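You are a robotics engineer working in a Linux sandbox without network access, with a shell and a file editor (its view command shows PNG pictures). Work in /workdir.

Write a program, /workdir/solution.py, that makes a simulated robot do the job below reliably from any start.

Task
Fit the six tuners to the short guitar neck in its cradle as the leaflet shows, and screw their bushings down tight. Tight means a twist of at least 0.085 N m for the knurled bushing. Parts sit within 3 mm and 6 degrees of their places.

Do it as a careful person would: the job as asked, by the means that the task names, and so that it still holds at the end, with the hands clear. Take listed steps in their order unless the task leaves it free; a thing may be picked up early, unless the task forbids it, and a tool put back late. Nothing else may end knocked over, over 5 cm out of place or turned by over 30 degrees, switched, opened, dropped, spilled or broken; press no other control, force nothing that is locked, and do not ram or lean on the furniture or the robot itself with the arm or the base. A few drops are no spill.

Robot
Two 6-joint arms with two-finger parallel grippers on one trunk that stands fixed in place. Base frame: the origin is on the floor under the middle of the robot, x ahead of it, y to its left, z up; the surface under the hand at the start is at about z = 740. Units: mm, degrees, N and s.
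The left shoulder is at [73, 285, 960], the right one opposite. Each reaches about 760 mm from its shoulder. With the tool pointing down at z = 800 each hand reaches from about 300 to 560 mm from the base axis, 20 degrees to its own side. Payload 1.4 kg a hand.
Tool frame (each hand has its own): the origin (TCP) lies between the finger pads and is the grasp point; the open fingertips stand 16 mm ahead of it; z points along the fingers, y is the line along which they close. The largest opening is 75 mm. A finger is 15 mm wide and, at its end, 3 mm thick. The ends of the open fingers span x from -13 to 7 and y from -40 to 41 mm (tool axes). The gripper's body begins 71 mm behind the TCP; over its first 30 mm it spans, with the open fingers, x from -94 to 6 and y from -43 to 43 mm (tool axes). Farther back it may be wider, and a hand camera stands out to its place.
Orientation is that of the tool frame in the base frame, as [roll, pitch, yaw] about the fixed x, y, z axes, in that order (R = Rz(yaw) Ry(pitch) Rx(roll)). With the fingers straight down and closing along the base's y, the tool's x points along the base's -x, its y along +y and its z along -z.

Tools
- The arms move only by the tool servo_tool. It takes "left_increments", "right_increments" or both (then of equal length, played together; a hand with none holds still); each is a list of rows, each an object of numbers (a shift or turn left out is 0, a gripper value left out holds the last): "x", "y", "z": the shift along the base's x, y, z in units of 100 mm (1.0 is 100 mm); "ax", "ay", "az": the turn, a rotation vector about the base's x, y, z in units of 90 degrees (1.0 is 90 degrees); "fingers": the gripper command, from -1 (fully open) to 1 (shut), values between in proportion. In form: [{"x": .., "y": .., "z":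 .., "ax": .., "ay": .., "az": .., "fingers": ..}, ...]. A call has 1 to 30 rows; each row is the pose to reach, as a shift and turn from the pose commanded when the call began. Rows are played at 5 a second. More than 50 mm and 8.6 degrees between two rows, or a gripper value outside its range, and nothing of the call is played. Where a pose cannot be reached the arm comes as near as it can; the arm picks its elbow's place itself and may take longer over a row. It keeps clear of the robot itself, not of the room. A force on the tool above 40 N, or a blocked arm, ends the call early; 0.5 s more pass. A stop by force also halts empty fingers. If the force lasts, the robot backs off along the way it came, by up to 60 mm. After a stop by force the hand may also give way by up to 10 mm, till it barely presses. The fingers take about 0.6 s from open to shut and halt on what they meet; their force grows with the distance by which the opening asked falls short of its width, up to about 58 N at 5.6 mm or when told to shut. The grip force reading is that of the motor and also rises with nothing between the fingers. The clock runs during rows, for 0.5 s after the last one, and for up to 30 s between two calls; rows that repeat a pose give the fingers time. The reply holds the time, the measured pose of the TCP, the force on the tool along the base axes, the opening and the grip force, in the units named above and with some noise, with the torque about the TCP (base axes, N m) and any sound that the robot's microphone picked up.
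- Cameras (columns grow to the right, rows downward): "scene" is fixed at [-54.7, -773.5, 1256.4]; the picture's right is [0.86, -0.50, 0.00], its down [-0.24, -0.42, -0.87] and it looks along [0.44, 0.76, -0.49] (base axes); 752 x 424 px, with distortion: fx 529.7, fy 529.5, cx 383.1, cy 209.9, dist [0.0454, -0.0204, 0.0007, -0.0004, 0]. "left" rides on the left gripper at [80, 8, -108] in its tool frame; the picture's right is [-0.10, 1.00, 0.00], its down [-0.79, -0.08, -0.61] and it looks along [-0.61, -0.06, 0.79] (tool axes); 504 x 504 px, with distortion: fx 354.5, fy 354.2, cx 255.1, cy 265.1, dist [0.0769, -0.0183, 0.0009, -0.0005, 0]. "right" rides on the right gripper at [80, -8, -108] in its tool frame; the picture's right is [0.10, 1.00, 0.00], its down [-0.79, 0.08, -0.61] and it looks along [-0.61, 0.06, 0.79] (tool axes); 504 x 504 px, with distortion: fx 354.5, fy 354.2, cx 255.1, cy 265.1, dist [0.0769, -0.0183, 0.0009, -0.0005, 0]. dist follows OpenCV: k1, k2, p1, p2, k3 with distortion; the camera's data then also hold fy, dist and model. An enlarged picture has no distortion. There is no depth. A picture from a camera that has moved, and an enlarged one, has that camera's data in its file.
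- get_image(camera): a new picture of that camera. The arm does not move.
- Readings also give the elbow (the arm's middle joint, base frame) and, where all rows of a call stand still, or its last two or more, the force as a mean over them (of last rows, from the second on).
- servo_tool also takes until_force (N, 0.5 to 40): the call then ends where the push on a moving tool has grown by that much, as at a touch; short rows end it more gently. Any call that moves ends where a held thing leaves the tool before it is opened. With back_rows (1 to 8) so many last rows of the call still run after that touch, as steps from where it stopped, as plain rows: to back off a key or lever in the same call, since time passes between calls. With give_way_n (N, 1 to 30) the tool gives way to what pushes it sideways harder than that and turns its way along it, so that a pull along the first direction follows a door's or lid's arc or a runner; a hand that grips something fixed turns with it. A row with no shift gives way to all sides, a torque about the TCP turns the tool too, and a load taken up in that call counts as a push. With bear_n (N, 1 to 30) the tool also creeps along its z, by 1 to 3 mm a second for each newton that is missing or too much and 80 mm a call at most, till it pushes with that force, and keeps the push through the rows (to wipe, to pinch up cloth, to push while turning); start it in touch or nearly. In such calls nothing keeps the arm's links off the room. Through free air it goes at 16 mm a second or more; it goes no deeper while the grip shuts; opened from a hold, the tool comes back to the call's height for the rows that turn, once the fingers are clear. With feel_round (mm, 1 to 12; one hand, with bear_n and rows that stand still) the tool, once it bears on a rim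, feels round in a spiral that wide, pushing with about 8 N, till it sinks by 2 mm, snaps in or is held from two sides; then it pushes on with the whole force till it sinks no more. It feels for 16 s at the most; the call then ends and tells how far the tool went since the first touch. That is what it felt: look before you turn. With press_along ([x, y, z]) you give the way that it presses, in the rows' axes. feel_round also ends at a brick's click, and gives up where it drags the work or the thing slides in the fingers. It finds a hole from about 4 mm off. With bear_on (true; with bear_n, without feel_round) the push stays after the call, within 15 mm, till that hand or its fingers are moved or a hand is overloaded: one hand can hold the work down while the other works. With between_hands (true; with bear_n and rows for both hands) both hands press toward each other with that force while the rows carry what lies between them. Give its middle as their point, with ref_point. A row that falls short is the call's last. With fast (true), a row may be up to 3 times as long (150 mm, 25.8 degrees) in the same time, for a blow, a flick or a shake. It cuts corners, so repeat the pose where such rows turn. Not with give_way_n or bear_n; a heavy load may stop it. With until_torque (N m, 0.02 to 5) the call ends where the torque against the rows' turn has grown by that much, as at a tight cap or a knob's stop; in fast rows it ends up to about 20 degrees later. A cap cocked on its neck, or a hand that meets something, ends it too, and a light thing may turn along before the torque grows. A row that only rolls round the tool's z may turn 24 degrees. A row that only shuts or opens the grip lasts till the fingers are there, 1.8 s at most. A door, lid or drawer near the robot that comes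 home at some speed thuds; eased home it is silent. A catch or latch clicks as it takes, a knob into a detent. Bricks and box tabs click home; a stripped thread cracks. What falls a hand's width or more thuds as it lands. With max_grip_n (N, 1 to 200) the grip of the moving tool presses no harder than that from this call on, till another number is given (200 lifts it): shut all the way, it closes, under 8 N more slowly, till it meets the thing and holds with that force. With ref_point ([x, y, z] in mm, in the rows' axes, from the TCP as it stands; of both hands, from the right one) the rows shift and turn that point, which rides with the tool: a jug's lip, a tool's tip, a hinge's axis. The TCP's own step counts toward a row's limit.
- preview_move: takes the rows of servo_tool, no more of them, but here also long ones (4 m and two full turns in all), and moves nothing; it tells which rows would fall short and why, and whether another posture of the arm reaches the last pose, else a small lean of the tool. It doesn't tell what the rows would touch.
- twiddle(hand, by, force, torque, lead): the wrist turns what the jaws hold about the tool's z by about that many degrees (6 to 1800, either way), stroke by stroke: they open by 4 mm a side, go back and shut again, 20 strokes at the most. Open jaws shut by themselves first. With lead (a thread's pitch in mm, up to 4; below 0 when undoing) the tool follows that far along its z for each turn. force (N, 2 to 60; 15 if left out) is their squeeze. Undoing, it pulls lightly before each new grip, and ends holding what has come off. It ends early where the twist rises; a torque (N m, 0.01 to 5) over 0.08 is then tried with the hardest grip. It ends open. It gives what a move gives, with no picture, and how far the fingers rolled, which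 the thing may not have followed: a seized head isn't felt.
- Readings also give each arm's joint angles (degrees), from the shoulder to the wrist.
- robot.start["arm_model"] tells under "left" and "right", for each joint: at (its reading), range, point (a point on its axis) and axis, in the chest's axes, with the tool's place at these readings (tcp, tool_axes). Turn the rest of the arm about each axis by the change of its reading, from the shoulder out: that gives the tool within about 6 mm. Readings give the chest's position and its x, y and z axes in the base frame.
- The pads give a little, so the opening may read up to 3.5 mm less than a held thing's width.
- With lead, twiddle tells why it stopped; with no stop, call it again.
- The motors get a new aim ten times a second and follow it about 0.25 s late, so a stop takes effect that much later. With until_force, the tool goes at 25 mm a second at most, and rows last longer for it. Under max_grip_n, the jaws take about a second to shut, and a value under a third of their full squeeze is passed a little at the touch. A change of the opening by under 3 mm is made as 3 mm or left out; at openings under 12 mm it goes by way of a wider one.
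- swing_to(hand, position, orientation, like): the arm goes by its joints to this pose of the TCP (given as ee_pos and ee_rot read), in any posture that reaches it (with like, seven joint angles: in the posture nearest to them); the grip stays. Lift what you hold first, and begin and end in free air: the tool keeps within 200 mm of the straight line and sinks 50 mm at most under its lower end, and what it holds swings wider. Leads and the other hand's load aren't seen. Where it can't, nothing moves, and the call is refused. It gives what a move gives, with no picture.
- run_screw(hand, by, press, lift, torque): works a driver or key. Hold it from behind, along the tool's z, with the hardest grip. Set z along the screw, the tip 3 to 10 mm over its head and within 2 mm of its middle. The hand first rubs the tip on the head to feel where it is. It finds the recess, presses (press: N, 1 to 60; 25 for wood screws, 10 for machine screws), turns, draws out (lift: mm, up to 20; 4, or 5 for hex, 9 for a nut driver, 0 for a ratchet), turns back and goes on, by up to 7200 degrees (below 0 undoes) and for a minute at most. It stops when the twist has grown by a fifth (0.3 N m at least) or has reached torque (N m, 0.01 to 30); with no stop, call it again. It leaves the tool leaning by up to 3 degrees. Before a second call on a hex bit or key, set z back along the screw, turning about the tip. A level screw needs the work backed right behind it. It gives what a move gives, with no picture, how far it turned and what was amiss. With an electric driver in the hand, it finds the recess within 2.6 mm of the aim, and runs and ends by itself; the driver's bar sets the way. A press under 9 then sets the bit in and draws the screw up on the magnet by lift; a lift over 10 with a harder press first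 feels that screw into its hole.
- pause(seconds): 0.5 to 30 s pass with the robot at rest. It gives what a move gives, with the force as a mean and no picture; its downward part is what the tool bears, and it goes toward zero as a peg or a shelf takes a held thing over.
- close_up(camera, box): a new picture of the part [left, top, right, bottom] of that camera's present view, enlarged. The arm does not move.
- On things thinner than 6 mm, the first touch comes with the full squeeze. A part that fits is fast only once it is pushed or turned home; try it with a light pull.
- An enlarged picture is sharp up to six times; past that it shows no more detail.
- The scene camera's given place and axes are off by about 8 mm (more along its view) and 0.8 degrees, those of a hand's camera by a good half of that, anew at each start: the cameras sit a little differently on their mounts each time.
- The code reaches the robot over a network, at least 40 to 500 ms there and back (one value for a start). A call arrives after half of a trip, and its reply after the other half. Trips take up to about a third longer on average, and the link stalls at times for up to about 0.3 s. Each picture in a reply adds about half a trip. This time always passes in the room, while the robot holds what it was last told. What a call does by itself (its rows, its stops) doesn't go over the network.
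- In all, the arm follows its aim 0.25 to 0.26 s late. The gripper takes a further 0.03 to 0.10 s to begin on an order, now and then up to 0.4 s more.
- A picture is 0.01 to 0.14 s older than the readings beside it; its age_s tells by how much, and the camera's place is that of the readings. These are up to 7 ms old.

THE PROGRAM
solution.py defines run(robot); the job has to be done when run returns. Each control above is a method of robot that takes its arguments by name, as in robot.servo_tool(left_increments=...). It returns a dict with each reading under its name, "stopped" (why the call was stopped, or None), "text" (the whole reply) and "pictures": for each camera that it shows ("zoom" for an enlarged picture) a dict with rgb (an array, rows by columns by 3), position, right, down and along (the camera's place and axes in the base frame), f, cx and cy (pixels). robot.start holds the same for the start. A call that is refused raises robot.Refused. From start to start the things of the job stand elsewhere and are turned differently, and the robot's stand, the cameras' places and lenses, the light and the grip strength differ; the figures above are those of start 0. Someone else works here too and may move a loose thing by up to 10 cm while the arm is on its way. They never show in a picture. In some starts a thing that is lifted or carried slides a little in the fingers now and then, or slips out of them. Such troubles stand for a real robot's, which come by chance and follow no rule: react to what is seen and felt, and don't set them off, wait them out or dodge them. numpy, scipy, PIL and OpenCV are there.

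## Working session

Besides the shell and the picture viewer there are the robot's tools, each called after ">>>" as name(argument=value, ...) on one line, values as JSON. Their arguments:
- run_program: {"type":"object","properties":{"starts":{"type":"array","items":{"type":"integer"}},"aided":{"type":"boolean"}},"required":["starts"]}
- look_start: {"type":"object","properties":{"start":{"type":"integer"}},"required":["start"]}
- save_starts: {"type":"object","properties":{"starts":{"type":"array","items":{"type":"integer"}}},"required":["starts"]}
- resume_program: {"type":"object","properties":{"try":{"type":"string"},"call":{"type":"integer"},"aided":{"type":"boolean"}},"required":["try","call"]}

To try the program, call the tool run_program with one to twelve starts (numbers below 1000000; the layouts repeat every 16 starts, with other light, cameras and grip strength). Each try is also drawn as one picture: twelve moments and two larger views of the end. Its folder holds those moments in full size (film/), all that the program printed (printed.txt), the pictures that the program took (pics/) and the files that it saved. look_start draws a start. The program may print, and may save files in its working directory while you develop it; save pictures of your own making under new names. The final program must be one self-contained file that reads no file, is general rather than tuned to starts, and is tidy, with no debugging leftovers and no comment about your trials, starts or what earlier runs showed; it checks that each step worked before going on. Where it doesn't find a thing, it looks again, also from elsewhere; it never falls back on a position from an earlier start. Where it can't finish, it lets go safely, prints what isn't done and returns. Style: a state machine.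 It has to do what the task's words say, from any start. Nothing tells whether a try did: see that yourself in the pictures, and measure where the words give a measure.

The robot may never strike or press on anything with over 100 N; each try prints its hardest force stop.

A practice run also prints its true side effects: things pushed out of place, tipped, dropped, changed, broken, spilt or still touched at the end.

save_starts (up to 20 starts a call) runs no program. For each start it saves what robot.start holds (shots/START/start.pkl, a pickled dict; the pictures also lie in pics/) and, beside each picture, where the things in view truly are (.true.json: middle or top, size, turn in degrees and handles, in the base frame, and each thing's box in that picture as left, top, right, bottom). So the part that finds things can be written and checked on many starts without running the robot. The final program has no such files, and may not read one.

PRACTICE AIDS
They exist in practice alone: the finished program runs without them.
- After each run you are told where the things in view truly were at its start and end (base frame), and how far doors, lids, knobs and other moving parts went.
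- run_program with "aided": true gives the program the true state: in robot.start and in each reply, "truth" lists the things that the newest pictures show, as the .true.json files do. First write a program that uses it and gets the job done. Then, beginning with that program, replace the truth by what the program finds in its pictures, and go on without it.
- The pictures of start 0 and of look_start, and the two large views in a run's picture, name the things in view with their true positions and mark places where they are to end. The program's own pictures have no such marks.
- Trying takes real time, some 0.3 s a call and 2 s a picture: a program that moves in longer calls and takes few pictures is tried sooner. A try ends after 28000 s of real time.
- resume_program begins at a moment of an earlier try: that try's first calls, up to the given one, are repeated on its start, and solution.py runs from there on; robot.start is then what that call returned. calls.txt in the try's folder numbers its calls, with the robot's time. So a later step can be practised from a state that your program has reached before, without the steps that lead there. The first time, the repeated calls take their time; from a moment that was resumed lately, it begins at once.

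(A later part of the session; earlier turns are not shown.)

>>> run_program(starts=[224,225,227,232,236,239], aided=true)

```text
start 224: the program ran to its end; ended at 1503 s after 1058 calls; force stops 0; side effects: none; picture: runs/065_start224/film.png
truly, at the start (base frame, mm): short guitar neck middle [472.0, 124.0, 753.0], turned -88.0 degrees; sealed tuner middle [332.0, -445.0, 760.0], turned -9.0 degrees; sealed tuner middle [625.0, -275.0, 760.0], turned -54.0 degrees; sealed tuner middle [337.0, -310.0, 769.0], turned 180.0 degrees; sealed tuner middle [397.0, -320.0, 769.0], turned -163.0 degrees; sealed tuner middle [207.0, -170.0, 760.0], turned -8.0 degrees; sealed tuner middle [526.0, -226.0, 760.0], turned -2.0 degrees; knurled bushing middle [215.0, -1.0, 746.0], turned -2.0 degrees; knurled bushing middle [178.0, -236.0, 746.0], turned 95.0 degrees; knurled bushing middle [347.0, -204.0, 746.0], turned 155.0 degrees; knurled bushing middle [331.0, -257.0, 755.0], turned -41.0 degrees; knurled bushing middle [396.0, -188.0, 746.0], turned -160.0 degrees; knurled bushing middle [525.0, -289.0, 746.0], turned -42.0 degrees; neck cradle middle [317.0, 120.0, 765.0], turned -90.0 degrees; tuner board middle [357.0, -285.0, 749.0], turned -90.0 degrees; red patch lead middle [439.0, -567.0, 743.0]
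truly, at the end (base frame, mm): short guitar neck middle [318.0, 112.0, 790.0], turned -90.0 degrees; sealed tuner middle [277.0, -147.0, 785.0], turned 90.0 degrees; sealed tuner middle [356.0, -105.0, 785.0], turned -90.0 degrees; sealed tuner middle [356.0, -63.0, 785.0], turned -89.0 degrees; sealed tuner middle [356.0, -148.0, 785.0], turned -90.0 degrees; sealed tuner middle [278.0, -105.0, 785.0], turned 90.0 degrees; sealed tuner middle [278.0, -63.0, 785.0], turned 90.0 degrees; knurled bushing middle [293.0, -105.0, 798.0], turned 14.0 degrees; knurled bushing middle [292.0, -147.0, 798.0], turned 78.0 degrees; knurled bushing middle [341.0, -63.0, 798.0], turned -162.0 degrees; knurled bushing middle [293.0, -63.0, 798.0], turned 90.0 degrees; knurled bushing middle [341.0, -148.0, 798.0], turned -136.0 degrees; knurled bushing middle [341.0, -105.0, 798.0], turned 32.0 degrees; neck cradle middle [317.0, 120.0, 765.0], turned -90.0 degrees; tuner board middle [357.0, -285.0, 749.0], turned -90.0 degrees; carton middle [317.0, 610.0, 750.0], turned 0.0 degrees
truly, parts that move: shipping box right front ear turns from 90 (shut) to 0 (open) degrees: -0 at the start, -0 to -0 on the way, -0 at the end
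Trouble in SEAT_TUNER: INJECTED drop tuner [-0.  2. -1.]
Trouble in SEAT_TUNER: INJECTED drop tuner [ 0.  3. -5.]
Trouble in SET_BUSHING: INJECTED drop bushing [  9. -13.  10.]
Trouble in SET_BUSHING: INJECTED drop bushing [  2.  -4. -12.]
Trouble in SET_BUSHING: INJECTED drop bushing [ 3. -4. -3.]
Trouble in SET_BUSHING: the bushing won't go into its place
[1058 t=1503 real=2213 pics=450]

start 225: the program ran to its end; ended at 946 s after 511 calls; force stops 0; side effects: none; picture: runs/065_start225/film.png
truly, at the start (base frame, mm): short guitar neck middle [478.0, 216.0, 753.0], turned -91.0 degrees; sealed tuner middle [272.0, -192.0, 769.0], turned 171.0 degrees; sealed tuner middle [189.0, 12.0, 760.0], turned 29.0 degrees; sealed tuner middle [337.0, -210.0, 769.0], turned 180.0 degrees; sealed tuner middle [398.0, -228.0, 769.0], turned 106.0 degrees; sealed tuner middle [287.0, -312.0, 760.0], turned 85.0 degrees; sealed tuner middle [499.0, -135.0, 760.0], turned 16.0 degrees; knurled bushing middle [204.0, -252.0, 746.0], turned -144.0 degrees; knurled bushing middle [340.0, -163.0, 755.0], turned -79.0 degrees; knurled bushing middle [423.0, -161.0, 755.0], turned -30.0 degrees; knurled bushing middle [393.0, -74.0, 746.0], turned 38.0 degrees; knurled bushing middle [521.0, -220.0, 746.0], turned 137.0 degrees; neck cradle middle [317.0, 220.0, 765.0], turned -90.0 degrees; red plug middle [419.0, -550.0, 746.0], turned 90.0 degrees; red patch lead middle [439.0, -467.0, 743.0]; red plug middle [459.0, -550.0, 746.0], turned 86.0 degrees
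truly, at the end (base frame, mm): short guitar neck middle [478.0, 216.0, 753.0], turned -91.0 degrees; sealed tuner middle [386.0, -52.0, 760.0], turned -50.0 degrees; sealed tuner middle [356.0, -4.0, 785.0], turned -86.0 degrees; sealed tuner middle [278.0, 37.0, 785.0], turned 90.0 degrees; sealed tuner middle [278.0, -47.0, 785.0], turned 90.0 degrees; sealed tuner middle [278.0, -5.0, 785.0], turned 90.0 degrees; sealed tuner middle [356.0, -46.0, 785.0], turned -86.0 degrees; knurled bushing middle [204.0, -252.0, 746.0], turned -144.0 degrees; knurled bushing middle [465.0, -302.0, 746.0], turned 110.0 degrees; knurled bushing middle [340.0, -163.0, 755.0], turned -79.0 degrees; knurled bushing middle [423.0, -161.0, 755.0], turned -31.0 degrees; knurled bushing middle [393.0, -75.0, 746.0], turned 37.0 degrees; knurled bushing middle [521.0, -220.0, 746.0], turned 137.0 degrees; neck cradle middle [317.0, 220.0, 765.0], turned -90.0 degrees; tuner board middle [357.0, -185.0, 749.0], turned -90.0 degrees; tuner leaflet middle [683.0, 40.0, 873.0], turned -104.0 degrees
truly, parts that move: shipping box right side turns from 90 (shut) to 0 (open) degrees: 0 at the start, 0 to 0 on the way, 0 at the end
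Trouble in SEAT_TUNER: INJECTED drop tuner [  4.  -1. -12.]
Trouble in SEAT_TUNER: INJECTED drop tuner [-1. -1. -7.]
Trouble in SEAT_TUNER: INJECTED drop tuner [ -3.  -2. -13.]
[511 t=946 real=1275 pics=224]

start 227: the program ran to its end; ended at 1773 s after 1135 calls; force stops 0; side effects: none; picture: runs/065_start227/film.png
truly, at the start (base frame, mm): short guitar neck middle [459.0, 227.0, 753.0], turned -91.0 degrees; sealed tuner middle [196.0, -18.0, 760.0], turned 94.0 degrees; sealed tuner middle [355.0, -365.0, 760.0], turned 50.0 degrees; sealed tuner middle [337.0, -210.0, 769.0], turned 180.0 degrees; sealed tuner middle [377.0, -210.0, 769.0], turned 180.0 degrees; sealed tuner middle [239.0, -285.0, 760.0], turned -14.0 degrees; sealed tuner middle [518.0, -203.0, 760.0], turned 48.0 degrees; knurled bushing middle [183.0, -213.0, 746.0], turned -38.0 degrees; knurled bushing middle [588.0, -266.0, 746.0], turned 62.0 degrees; knurled bushing middle [353.0, -103.0, 746.0], turned 69.0 degrees; knurled bushing middle [388.0, -73.0, 746.0], turned -33.0 degrees; knurled bushing middle [391.0, -112.0, 746.0], turned 27.0 degrees; knurled bushing middle [524.0, -108.0, 746.0], turned -66.0 degrees; tuner board middle [357.0, -185.0, 749.0], turned -90.0 degrees; neck cradle middle [317.0, 220.0, 765.0], turned -90.0 degrees; red patch lead middle [439.0, -467.0, 743.0]
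truly, at the end (base frame, mm): short guitar neck middle [317.0, 211.0, 790.0], turned -90.0 degrees; sealed tuner middle [277.0, -5.0, 785.0], turned 90.0 degrees; sealed tuner middle [277.0, -47.0, 785.0], turned 89.0 degrees; sealed tuner middle [355.0, -6.0, 785.0], turned -90.0 degrees; sealed tuner middle [355.0, 36.0, 785.0], turned -90.0 degrees; sealed tuner middle [278.0, 37.0, 785.0], turned 90.0 degrees; knurled bushing middle [292.0, -6.0, 798.0], turned -129.0 degrees; knurled bushing middle [340.0, -6.0, 798.0], turned 31.0 degrees; knurled bushing middle [292.0, -48.0, 798.0], turned 62.0 degrees; knurled bushing middle [340.0, -48.0, 798.0], turned -16.0 degrees; knurled bushing middle [293.0, 37.0, 798.0], turned -180.0 degrees; knurled bushing middle [341.0, 36.0, 798.0], turned -95.0 degrees; neck cradle middle [317.0, 220.0, 765.0], turned -90.0 degrees; tuner board middle [357.0, -185.0, 749.0], turned -90.0 degrees; red plug middle [419.0, -550.0, 746.0], turned 90.0 degrees; red patch lead middle [439.0, -467.0, 743.0]
truly, parts that move: shipping box right back ear turns from 90 (shut) to 0 (open) degrees: 0 at the start, 0 to 0 on the way, 0 at the end; shipping box right side turns from 90 (shut) to 0 (open) degrees: 0 at the start, 0 to 0 on the way, 0 at the end; shipping box right front ear turns from 90 (shut) to 0 (open) degrees: -0 at the start, -0 to -0 on the way, -0 at the end
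Trouble in SEAT_TUNER: INJECTED drop tuner [ 1.  0. -7.]
Trouble in SEAT_TUNER: INJECTED drop tuner [-14. -20.   5.]
Trouble in SEAT_TUNER: INJECTED drop tuner [21. 15.  4.]
Trouble in SET_BUSHING: INJECTED drop bushing [-24. -14.  25.]
Trouble in SET_BUSHING: INJECTED drop bushing [ -3.   3. -12.]
Trouble in SET_BUSHING: INJECTED drop bushing [  2.   5. -11.]
[1135 t=1772 real=2480 pics=498]

start 232: the program ran to its end; ended at 1577 s after 985 calls; force stops 0; side effects: none; picture: runs/065_start232/film.png
truly, at the start (base frame, mm): short guitar neck middle [523.0, 279.0, 753.0], turned -96.0 degrees; sealed tuner middle [238.0, -4.0, 760.0], turned 7.0 degrees; sealed tuner middle [350.0, -266.0, 760.0], turned 27.0 degrees; sealed tuner middle [387.0, -160.0, 769.0], turned 180.0 degrees; sealed tuner middle [424.0, -161.0, 769.0], turned 1.0 degrees; sealed tuner middle [543.0, -242.0, 760.0], turned 177.0 degrees; sealed tuner middle [573.0, -101.0, 760.0], turned -137.0 degrees; knurled bushing middle [292.0, 38.0, 746.0], turned -161.0 degrees; knurled bushing middle [234.0, -142.0, 746.0], turned 26.0 degrees; knurled bushing middle [408.0, -56.0, 746.0], turned 122.0 degrees; knurled bushing middle [459.0, -107.0, 755.0], turned 142.0 degrees; knurled bushing middle [378.0, -108.0, 755.0], turned -79.0 degrees; knurled bushing middle [506.0, -56.0, 746.0], turned -77.0 degrees; tuner board middle [407.0, -135.0, 749.0], turned -90.0 degrees; neck cradle middle [367.0, 270.0, 765.0], turned -90.0 degrees; red patch lead middle [489.0, -417.0, 743.0]
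truly, at the end (base frame, mm): short guitar neck middle [367.0, 262.0, 790.0], turned -90.0 degrees; sealed tuner middle [328.0, 87.0, 785.0], turned 90.0 degrees; sealed tuner middle [328.0, 3.0, 785.0], turned 90.0 degrees; sealed tuner middle [406.0, 3.0, 785.0], turned -90.0 degrees; sealed tuner middle [406.0, 87.0, 785.0], turned -90.0 degrees; sealed tuner middle [406.0, 45.0, 785.0], turned -90.0 degrees; sealed tuner middle [328.0, 45.0, 785.0], turned 90.0 degrees; knurled bushing middle [391.0, 45.0, 798.0], turned -1.0 degrees; knurled bushing middle [343.0, 3.0, 798.0], turned 42.0 degrees; knurled bushing middle [391.0, 3.0, 798.0], turned 166.0 degrees; knurled bushing middle [391.0, 87.0, 798.0], turned 104.0 degrees; knurled bushing middle [305.0, 20.0, 746.0], turned 168.0 degrees; knurled bushing middle [343.0, 86.0, 798.0], turned -106.0 degrees; tuner board middle [407.0, -135.0, 749.0], turned -90.0 degrees; red plug middle [469.0, -500.0, 746.0], turned 90.0 degrees; red patch lead middle [489.0, -417.0, 743.0]
truly, parts that move: shipping box right back ear turns from 90 (shut) to 0 (open) degrees: 0 at the start, 0 to 0 on the way, 0 at the end
Trouble in SEAT_TUNER: INJECTED drop tuner [ 2.  2. -2.]
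Trouble in SEAT_TUNER: INJECTED drop tuner [  0.   0. -12.]
Trouble in SEAT_TUNER: INJECTED drop tuner [-23.  -9.  19.]
Trouble in FETCH: the jaws closed on 8 mm instead of 5
Trouble in SET_BUSHING: INJECTED drop bushing [4. 3. 7.]
Trouble in SET_BUSHING: INJECTED drop bushing [ -5.   5. -14.]
Trouble in SET_BUSHING: INJECTED drop bushing [-13.  12.   9.]
Trouble in DRAW_NEAR: there is no way to take a bushing
Trouble in DRAW_NEAR: there is no way to take a bushing
Trouble in DRAW_NEAR: there is no way to take a bushing
Trouble in DRAW_NEAR: there is no way to take a bushing
Trouble in DRAW_NEAR: there is no way to take a bushing
Trouble in DRAW_NEAR: there is no way to take a bushing
Trouble in DRAW_NEAR: there is no way to take a bushing
Trouble in DRAW_NEAR: there is no way to take a bushing
[985 t=1553 real=2329 pics=434]

start 236: the program ran to its end; ended at 2609 s after 1198 calls; force stops 0; side effects: none; picture: runs/065_start236/film.png
truly, at the start (base frame, mm): short guitar neck middle [468.0, 258.0, 753.0], turned -91.0 degrees; sealed tuner middle [191.0, 66.0, 760.0], turned -4.0 degrees; sealed tuner middle [258.0, -263.0, 760.0], turned -10.0 degrees; sealed tuner middle [323.0, -185.0, 769.0], turned -156.0 degrees; sealed tuner middle [377.0, -160.0, 769.0], turned -180.0 degrees; sealed tuner middle [529.0, -237.0, 760.0], turned 111.0 degrees; sealed tuner middle [513.0, -88.0, 760.0], turned 36.0 degrees; knurled bushing middle [180.0, -117.0, 746.0], turned -30.0 degrees; knurled bushing middle [236.0, 200.0, 746.0], turned -53.0 degrees; knurled bushing middle [357.0, -52.0, 746.0], turned -89.0 degrees; knurled bushing middle [400.0, -34.0, 746.0], turned 159.0 degrees; knurled bushing middle [370.0, -107.0, 755.0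], turned 136.0 degrees; knurled bushing middle [457.0, -99.0, 755.0], turned 90.0 degrees; neck cradle middle [317.0, 270.0, 765.0], turned -90.0 degrees; red plug middle [419.0, -500.0, 746.0], turned 90.0 degrees; red patch lead middle [439.0, -416.0, 743.0]
truly, at the end (base frame, mm): short guitar neck middle [468.0, 258.0, 753.0], turned -91.0 degrees; sealed tuner middle [278.0, 44.0, 785.0], turned 90.0 degrees; sealed tuner middle [356.0, 87.0, 785.0], turned -90.0 degrees; sealed tuner middle [355.0, 2.0, 785.0], turned -90.0 degrees; sealed tuner middle [278.0, 87.0, 785.0], turned 90.0 degrees; sealed tuner middle [241.0, 6.0, 749.0], turned 32.0 degrees; sealed tuner middle [356.0, 45.0, 785.0], turned -90.0 degrees; knurled bushing middle [180.0, -117.0, 746.0], turned -30.0 degrees; knurled bushing middle [236.0, 200.0, 746.0], turned -53.0 degrees; knurled bushing middle [357.0, -52.0, 746.0], turned -89.0 degrees; knurled bushing middle [400.0, -34.0, 746.0], turned 159.0 degrees; knurled bushing middle [370.0, -107.0, 755.0], turned 136.0 degrees; knurled bushing middle [457.0, -99.0, 755.0], turned 90.0 degrees; neck cradle middle [317.0, 270.0, 765.0], turned -90.0 degrees; tuner board middle [357.0, -135.0, 749.0], turned -90.0 degrees; red plug middle [419.0, -500.0, 746.0], turned 90.0 degrees
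truly, parts that move: shipping box right side turns from 90 (shut) to 0 (open) degrees: 0 at the start, 0 to 0 on the way, 0 at the end; shipping box right lid wing turns from 90 (shut) to 0 (open) degrees: 0 at the start, 0 to 0 on the way, 0 at the end
Trouble in SEAT_TUNER: INJECTED drop tuner [  4.  -1. -10.]
Trouble in SEAT_TUNER: INJECTED drop tuner [-1. -3. -5.]
Trouble in SEAT_TUNER: INJECTED drop tuner [-19.  10.   3.]
Trouble in SEAT_TUNER: the cradle or the neck is not where it was
Trouble in SEAT_TUNER: the cradle or the neck is not where it was
Trouble in SEAT_TUNER: the cradle or the neck is not where it was
Trouble in CARRY: the tuner is not to be made out in the fingers
Trouble in CARRY: the tuner is not to be made out in the fingers
Trouble in CARRY: the tuner is not to be made out in the fingers
Trouble in DRAW_NEAR: there is no way to take a tuner
Trouble in DRAW_NEAR: there is no way to take a tuner
[1198 t=2609 real=3744 pics=678]

start 239: the program ran to its end; ended at 2640 s after 1377 calls; force stops 0; side effects: none; picture: runs/065_start239/film.png
truly, at the start (base frame, mm): short guitar neck middle [482.0, 205.0, 753.0], turned -90.0 degrees; sealed tuner middle [240.0, -220.0, 760.0], turned -91.0 degrees; sealed tuner middle [691.0, -235.0, 760.0], turned 57.0 degrees; sealed tuner middle [387.0, -260.0, 769.0], turned -180.0 degrees; sealed tuner middle [427.0, -260.0, 769.0], turned -180.0 degrees; sealed tuner middle [252.0, -78.0, 760.0], turned 13.0 degrees; sealed tuner middle [507.0, -260.0, 769.0], turned -180.0 degrees; knurled bushing middle [503.0, -315.0, 746.0], turned 136.0 degrees; knurled bushing middle [255.0, -179.0, 746.0], turned -153.0 degrees; knurled bushing middle [387.0, -199.0, 755.0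], turned 90.0 degrees; knurled bushing middle [477.0, -198.0, 755.0], turned -99.0 degrees; knurled bushing middle [449.0, -124.0, 746.0], turned -171.0 degrees; knurled bushing middle [569.0, -165.0, 746.0], turned 155.0 degrees; neck cradle middle [367.0, 170.0, 765.0], turned -90.0 degrees; tuner board middle [407.0, -235.0, 749.0], turned -90.0 degrees; red patch lead middle [489.0, -516.0, 743.0]
truly, at the end (base frame, mm): short guitar neck middle [367.0, 162.0, 790.0], turned -90.0 degrees; sealed tuner middle [328.0, -55.0, 785.0], turned 90.0 degrees; sealed tuner middle [406.0, -97.0, 785.0], turned -90.0 degrees; sealed tuner middle [406.0, -55.0, 785.0], turned -90.0 degrees; sealed tuner middle [406.0, -13.0, 785.0], turned -90.0 degrees; sealed tuner middle [328.0, -97.0, 785.0], turned 90.0 degrees; knurled bushing middle [313.0, -85.0, 749.0], turned 143.0 degrees; knurled bushing middle [343.0, -13.0, 798.0], turned -64.0 degrees; knurled bushing middle [391.0, -97.0, 798.0], turned -91.0 degrees; knurled bushing middle [391.0, -55.0, 798.0], turned -171.0 degrees; neck cradle middle [367.0, 170.0, 765.0], turned -90.0 degrees; red plug middle [469.0, -600.0, 746.0], turned 90.0 degrees; red patch lead middle [489.0, -516.0, 743.0]; red plug middle [509.0, -600.0, 746.0], turned 86.0 degrees; tuner board middle [408.0, -236.0, 749.0], turned -90.0 degrees; blue plug middle [551.0, -600.0, 746.0], turned 125.0 degrees
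truly, parts that move: shipping box right front ear turns from 90 (shut) to 0 (open) degrees: -0 at the start, -0 to -0 on the way, -0 at the end; shipping box right back ear turns from 90 (shut) to 0 (open) degrees: 0 at the start, 0 to 0 on the way, 0 at the end; shipping box right side turns from 90 (shut) to 0 (open) degrees: 0 at the start, 0 to 0 on the way, 0 at the end; shipping box right lid wing turns from 90 (shut) to 0 (open) degrees: 0 at the start, 0 to 0 on the way, 0 at the end
Trouble in SEAT_TUNER: INJECTED drop tuner [-13. -17.   9.]
Trouble in SEAT_TUNER: INJECTED drop tuner [ 1.  3. -7.]
Trouble in SEAT_TUNER: INJECTED drop tuner [25. -5. 24.]
Trouble in FETCH: the jaws closed on 0 mm instead of 13
Trouble in SET_BUSHING: INJECTED drop bushing [-6.  5.  5.]
Trouble in SET_BUSHING: INJECTED drop bushing [  5.  -1. -13.]
Trouble in DRAW_NEAR: there is no way to take a bushing
Trouble in DRAW_NEAR: there is no way to take a bushing
Trouble in DRAW_NEAR: there is no way to take a bushing
Trouble in DRAW_NEAR: there is no way to take a bushing
[1377 t=2614 real=3732 pics=646]
```

```bash
cd /workdir; grep -n "INJECTED" runs/065_start225/log.txt; awk '/INJECTED/{c++} c>=3' runs/065_start225/log.txt | grep -v "^    \|  hold\|  track TUNER" | cut -c1-190 | head -70; echo; grep -h "left the tool" runs/*/log.txt | grep -v PRINT | wc -l; grep -c "left the tool" runs/05[5-9]*/log.txt runs/06*/log.txt | grep -v ":0"
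```

```text
42:PRINT Trouble in SEAT_TUNER: INJECTED drop tuner [  4.  -1. -12.]
109:PRINT Trouble in SEAT_TUNER: INJECTED drop tuner [-1. -1. -7.]
186:PRINT Trouble in SEAT_TUNER: INJECTED drop tuner [ -3.  -2. -13.]
PRINT Trouble in SEAT_TUNER: INJECTED drop tuner [ -3.  -2. -13.]
== RECOVER [301 t=474 real=648 pics=135]
== INSPECT [303 t=478 real=650 pics=135]
  check_tuner True [-0.7  0.5 -0.5  0.4 -0.2  0.3] | tune[278, -47, 785] y90 t0
  check_tuner True [ 0.1 -0.2 -0.3  0.1 -0.1 -0.4] | tune[278, 37, 785] y90 t0
  check_tuner True [-0.1  0.2 -0.4  0.1  0.   0.3] | tune[278, -5, 785] y90 t0
== SEARCH [305 t=480 real=654 pics=136]
  examine [398. -40. 747.] v137 B0.52 T0.87 -> tuner [373.6 -59.9 740.5] t0.5 b41 | tune[387, -52, 760] y-49 t0
  examine [ 295. -144.  756.] v138 B0.18 T0.14 -> nothing
  stock v136 right parts 12 dropped []
== FETCH [309 t=483 real=663 pics=139]
  examine [ 384. -152.  756.] v140 B0.17 T0.17 -> nothing
  stock v139 right parts 12 dropped []
  sight True v141 T0.85 [ 503.  -148.6  738.4] t0.3 b106 moved [ 0.1 -1.   2. ] | tune[499, -135, 760] y16 t0
  take cost 3.0 right w 17 [ 503.1 -149.1  760.9] t169.7 b-74 q [ 20.  56.  71.  53. -11. -87.]
  took w16.9 [322 t=505 real=686 pics=144]
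== CARRY [322 t=505 real=686 pics=144]
  destination [339.9 -46.8 768.6] t0.0 b-0 q [ 40.  35. 102.  35.   6.  39.]
== SEAT_TUNER [325 t=509 real=692 pics=145]
  sink 4.5 True lag [-0.6  0.3  0.8] F [ 0.2  -0.71  1.73] before 1.2
  check_tuner True [-0.4 -0.3 -0.2  0.3  0.1 -0.1] | tune[356, -47, 785] y-90 t0
== FETCH [337 t=522 real=711 pics=149]
  stock v149 left parts 12 dropped []
  sight True v150 T0.87 [195.4   1.4 739.4] t0.7 b120 moved [0.1 0.1 1.6] | tune[189, 12, 760] y29 t0
  take cost 8.5 left w 5 [197.1   0.1 777.4] t169.5 b150 q [-58.  43.  95.  53.   6. -29.]
  took w4.6 [350 t=545 real=735 pics=153]
== CARRY [350 t=545 real=735 pics=153]
  destination [406.1 198.3 740. ] t0.0 b90 q [-23.  48.  86.  56.  -5.  36.]
  sight True v155 T0.88 [405.7 196.9 739.2] t0.7 b90 moved [-0.3 -1.5 -0.3] | tune[407, 212, 760] y0 t0
== FETCH [360 t=558 real=745 pics=156]
  stock v156 left parts 12 dropped []
  sight True v157 T0.81 [406.4 196.1 740.2] t0.4 b90 moved [ 0.2 -0.5  1.5] | tune[407, 212, 760] y0 t0
  take cost 0.0 left w 17 [406.3 198.1 761.5] t179.6 b-90 q [  -9.   36.  111.   35.    0. -101.]
  took w16.7 [371 t=572 real=760 pics=160]
== CARRY [371 t=572 real=760 pics=160]
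  destination [340.   -4.8 768.6] t0.0 b-0 q [-42.  49.  78.  55.   1. -44.]
== SEAT_TUNER [373 t=575 real=765 pics=161]
  sink 4.5 True lag [ 0.2 -0.1 -0.6] F [-1.96  1.97  1.22] before 1.7
  check_tuner True [-1.   0.2 -0.1  0.1  0.1  0.2] | tune[356, -5, 785] y-90 t0
== FETCH [385 t=587 real=778 pics=165]
== DRAW_NEAR [385 t=587 real=783 pics=165]
  sight True v165 T0.83 [373.4 -59.4 736.7] t0.9 b41 moved [-2.9  2.  -1.4] | tune[387, -52, 760] y-49 t0
== SEARCH [393 t=612 real=807 pics=167]
  examine [400. -43. 747.] v168 B0.72 T0.87 -> tuner [373.5 -61.3 739.1] t0.2 b40 | tune[386, -52, 760] y-50 t0
  examine [ 467. -120.  747.] v169 B0.44 T0.28 -> nothing
  stock v167 left parts 12 dropped []
== FETCH [397 t=614 real=826 pics=170]
== DRAW_NEAR [397 t=614 real=832 pics=170]
  sight True v170 T0.77 [372.6 -59.1 737.6] t0.9 b40 moved [-0.8  2.2 -1.5] | tune[386, -52, 760] y-50 t0
== SEARCH [404 t=646 real=857 pics=172]
  examine [399. -41. 747.] v173 B0.60 T0.85 -> tuner [374.6 -61.5 738.9] t0.4 b40 | tune[386, -52, 760] y-50 t0
  examine [165. 155. 747.] v174 B0.53 T0.42 -> nothing
  stock v172 left parts 12 dropped []
== FETCH [409 t=651 real=868 pics=175]
== DRAW_NEAR [409 t=651 real=873 pics=175]
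  sight True v175 T0.78 [372.2 -59.6 736.7] t1.0 b40 moved [-2.4  1.9 -2.2] | tune[386, -52, 760] y-50 t0
== SEARCH [416 t=680 real=898 pics=177]
  examine [401. -42. 747.] v178 B0.63 T0.92 -> tuner [373.8 -61.5 738.4] t0.5 b40 | tune[386, -52, 760] y-50 t0
  examine [ 452. -146.  756.] v179 B0.16 T0.18 -> nothing
  stock v177 left parts 12 dropped []
== FETCH [420 t=684 real=910 pics=180]
== DRAW_NEAR [420 t=684 real=915 pics=180]
  sight True v180 T0.76 [373.1 -59.3 738.1] t0.8 b40 moved [-0.7  2.2 -0.3] | tune[386, -52, 760] y-50 t0
== SEARCH [427 t=711 real=940 pics=182]
  examine [400. -42. 747.] v183 B0.75 T0.87 -> tuner [373.7 -60.9 739.2] t0.3 b40 | tune[386, -52, 760] y-50 t0
  examine [ 467. -119.  747.] v184 B0.43 T0.27 -> nothing
  examine [ 239. -120.  747.] v185 B0.41 T0.24 -> nothing
  stock v182 left parts 12 dropped []
== FETCH [432 t=714 real=958 pics=186]
== DRAW_NEAR [432 t=714 real=962 pics=186]

6
runs/058_start102/log.txt:2
runs/059_start138/log.txt:2
runs/061_start209/log.txt:4
```

View /workdir/runs/065_start225/film.png

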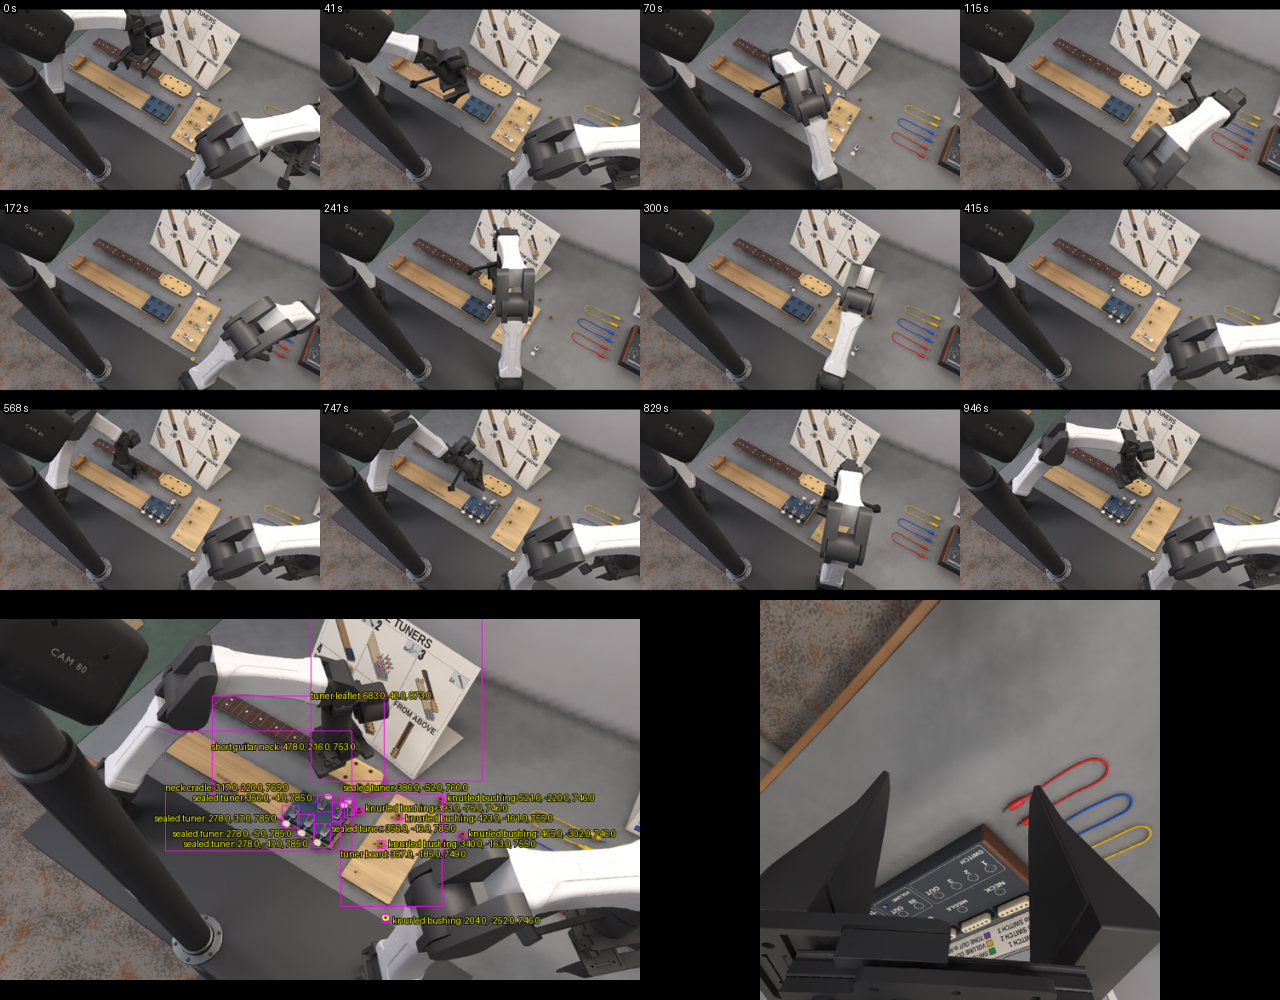

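```bash
cd /workdir; ls; ls src runs | head -120; wc -l src/*
```

```text
build
dev
pics
runs
shots
solution.py
src
start0
tmp
runs:
003_start2
004_start2
005_start0
006_start0
007_start0
008_start0
009_start0
010_start0
011_start0
012_start0
013_start0
014_start0
016_start0
017_start0
018_start0
019_start0
020_start0
021_start0
022_start0
023_start0
024_start0
025_start0
026_start0
027_start0
028_start0
029_start0
030_start0
030_start5
031_start5
032_start0
032_start13
032_start15
033_start0
034_start0
035_start0
035_start4
035_start5
035_start7
036_start0
037_start0
038_start0
039_start0
040_start0
041_start0
042_start0
043_start0
044_start0
045_start0
046_start1
046_start13
046_start2
046_start3
046_start4
046_start5
046_start6
046_start7
047_start1
047_start10
047_start11
047_start13
047_start14
047_start2
047_start3
047_start4
047_start5
047_start6
047_start8
047_start9
048_start13
049_start13
050_start13
051_start13
052_start13
053_start13
054_start18
054_start20
054_start21
054_start22
054_start23
054_start25
054_start26
054_start27
054_start28
054_start29
054_start30
054_start31
055_start29
056_start29
057_start29
058_start100
058_start101
058_start102
058_start103
058_start104
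058_start105
058_start106
058_start107
058_start108
058_start109
058_start110
058_start111
059_start112
059_start113
059_start114
059_start115
059_start117
059_start118
059_start119
059_start122
059_start123
059_start125
059_start126
059_start138
060_start208
060_start209
060_start210
060_start212
060_start213
060_start214
   122 src/1_geometry.py
   138 src/2_arm.py
   255 src/3_vision.py
   176 src/4_models.py
    56 src/4b_kinds.py
   254 src/5_motion.py
   178 src/6_finding.py
   305 src/7_scene.py
   232 src/8_planning.py
   593 src/9_job.py
  2309 total
```

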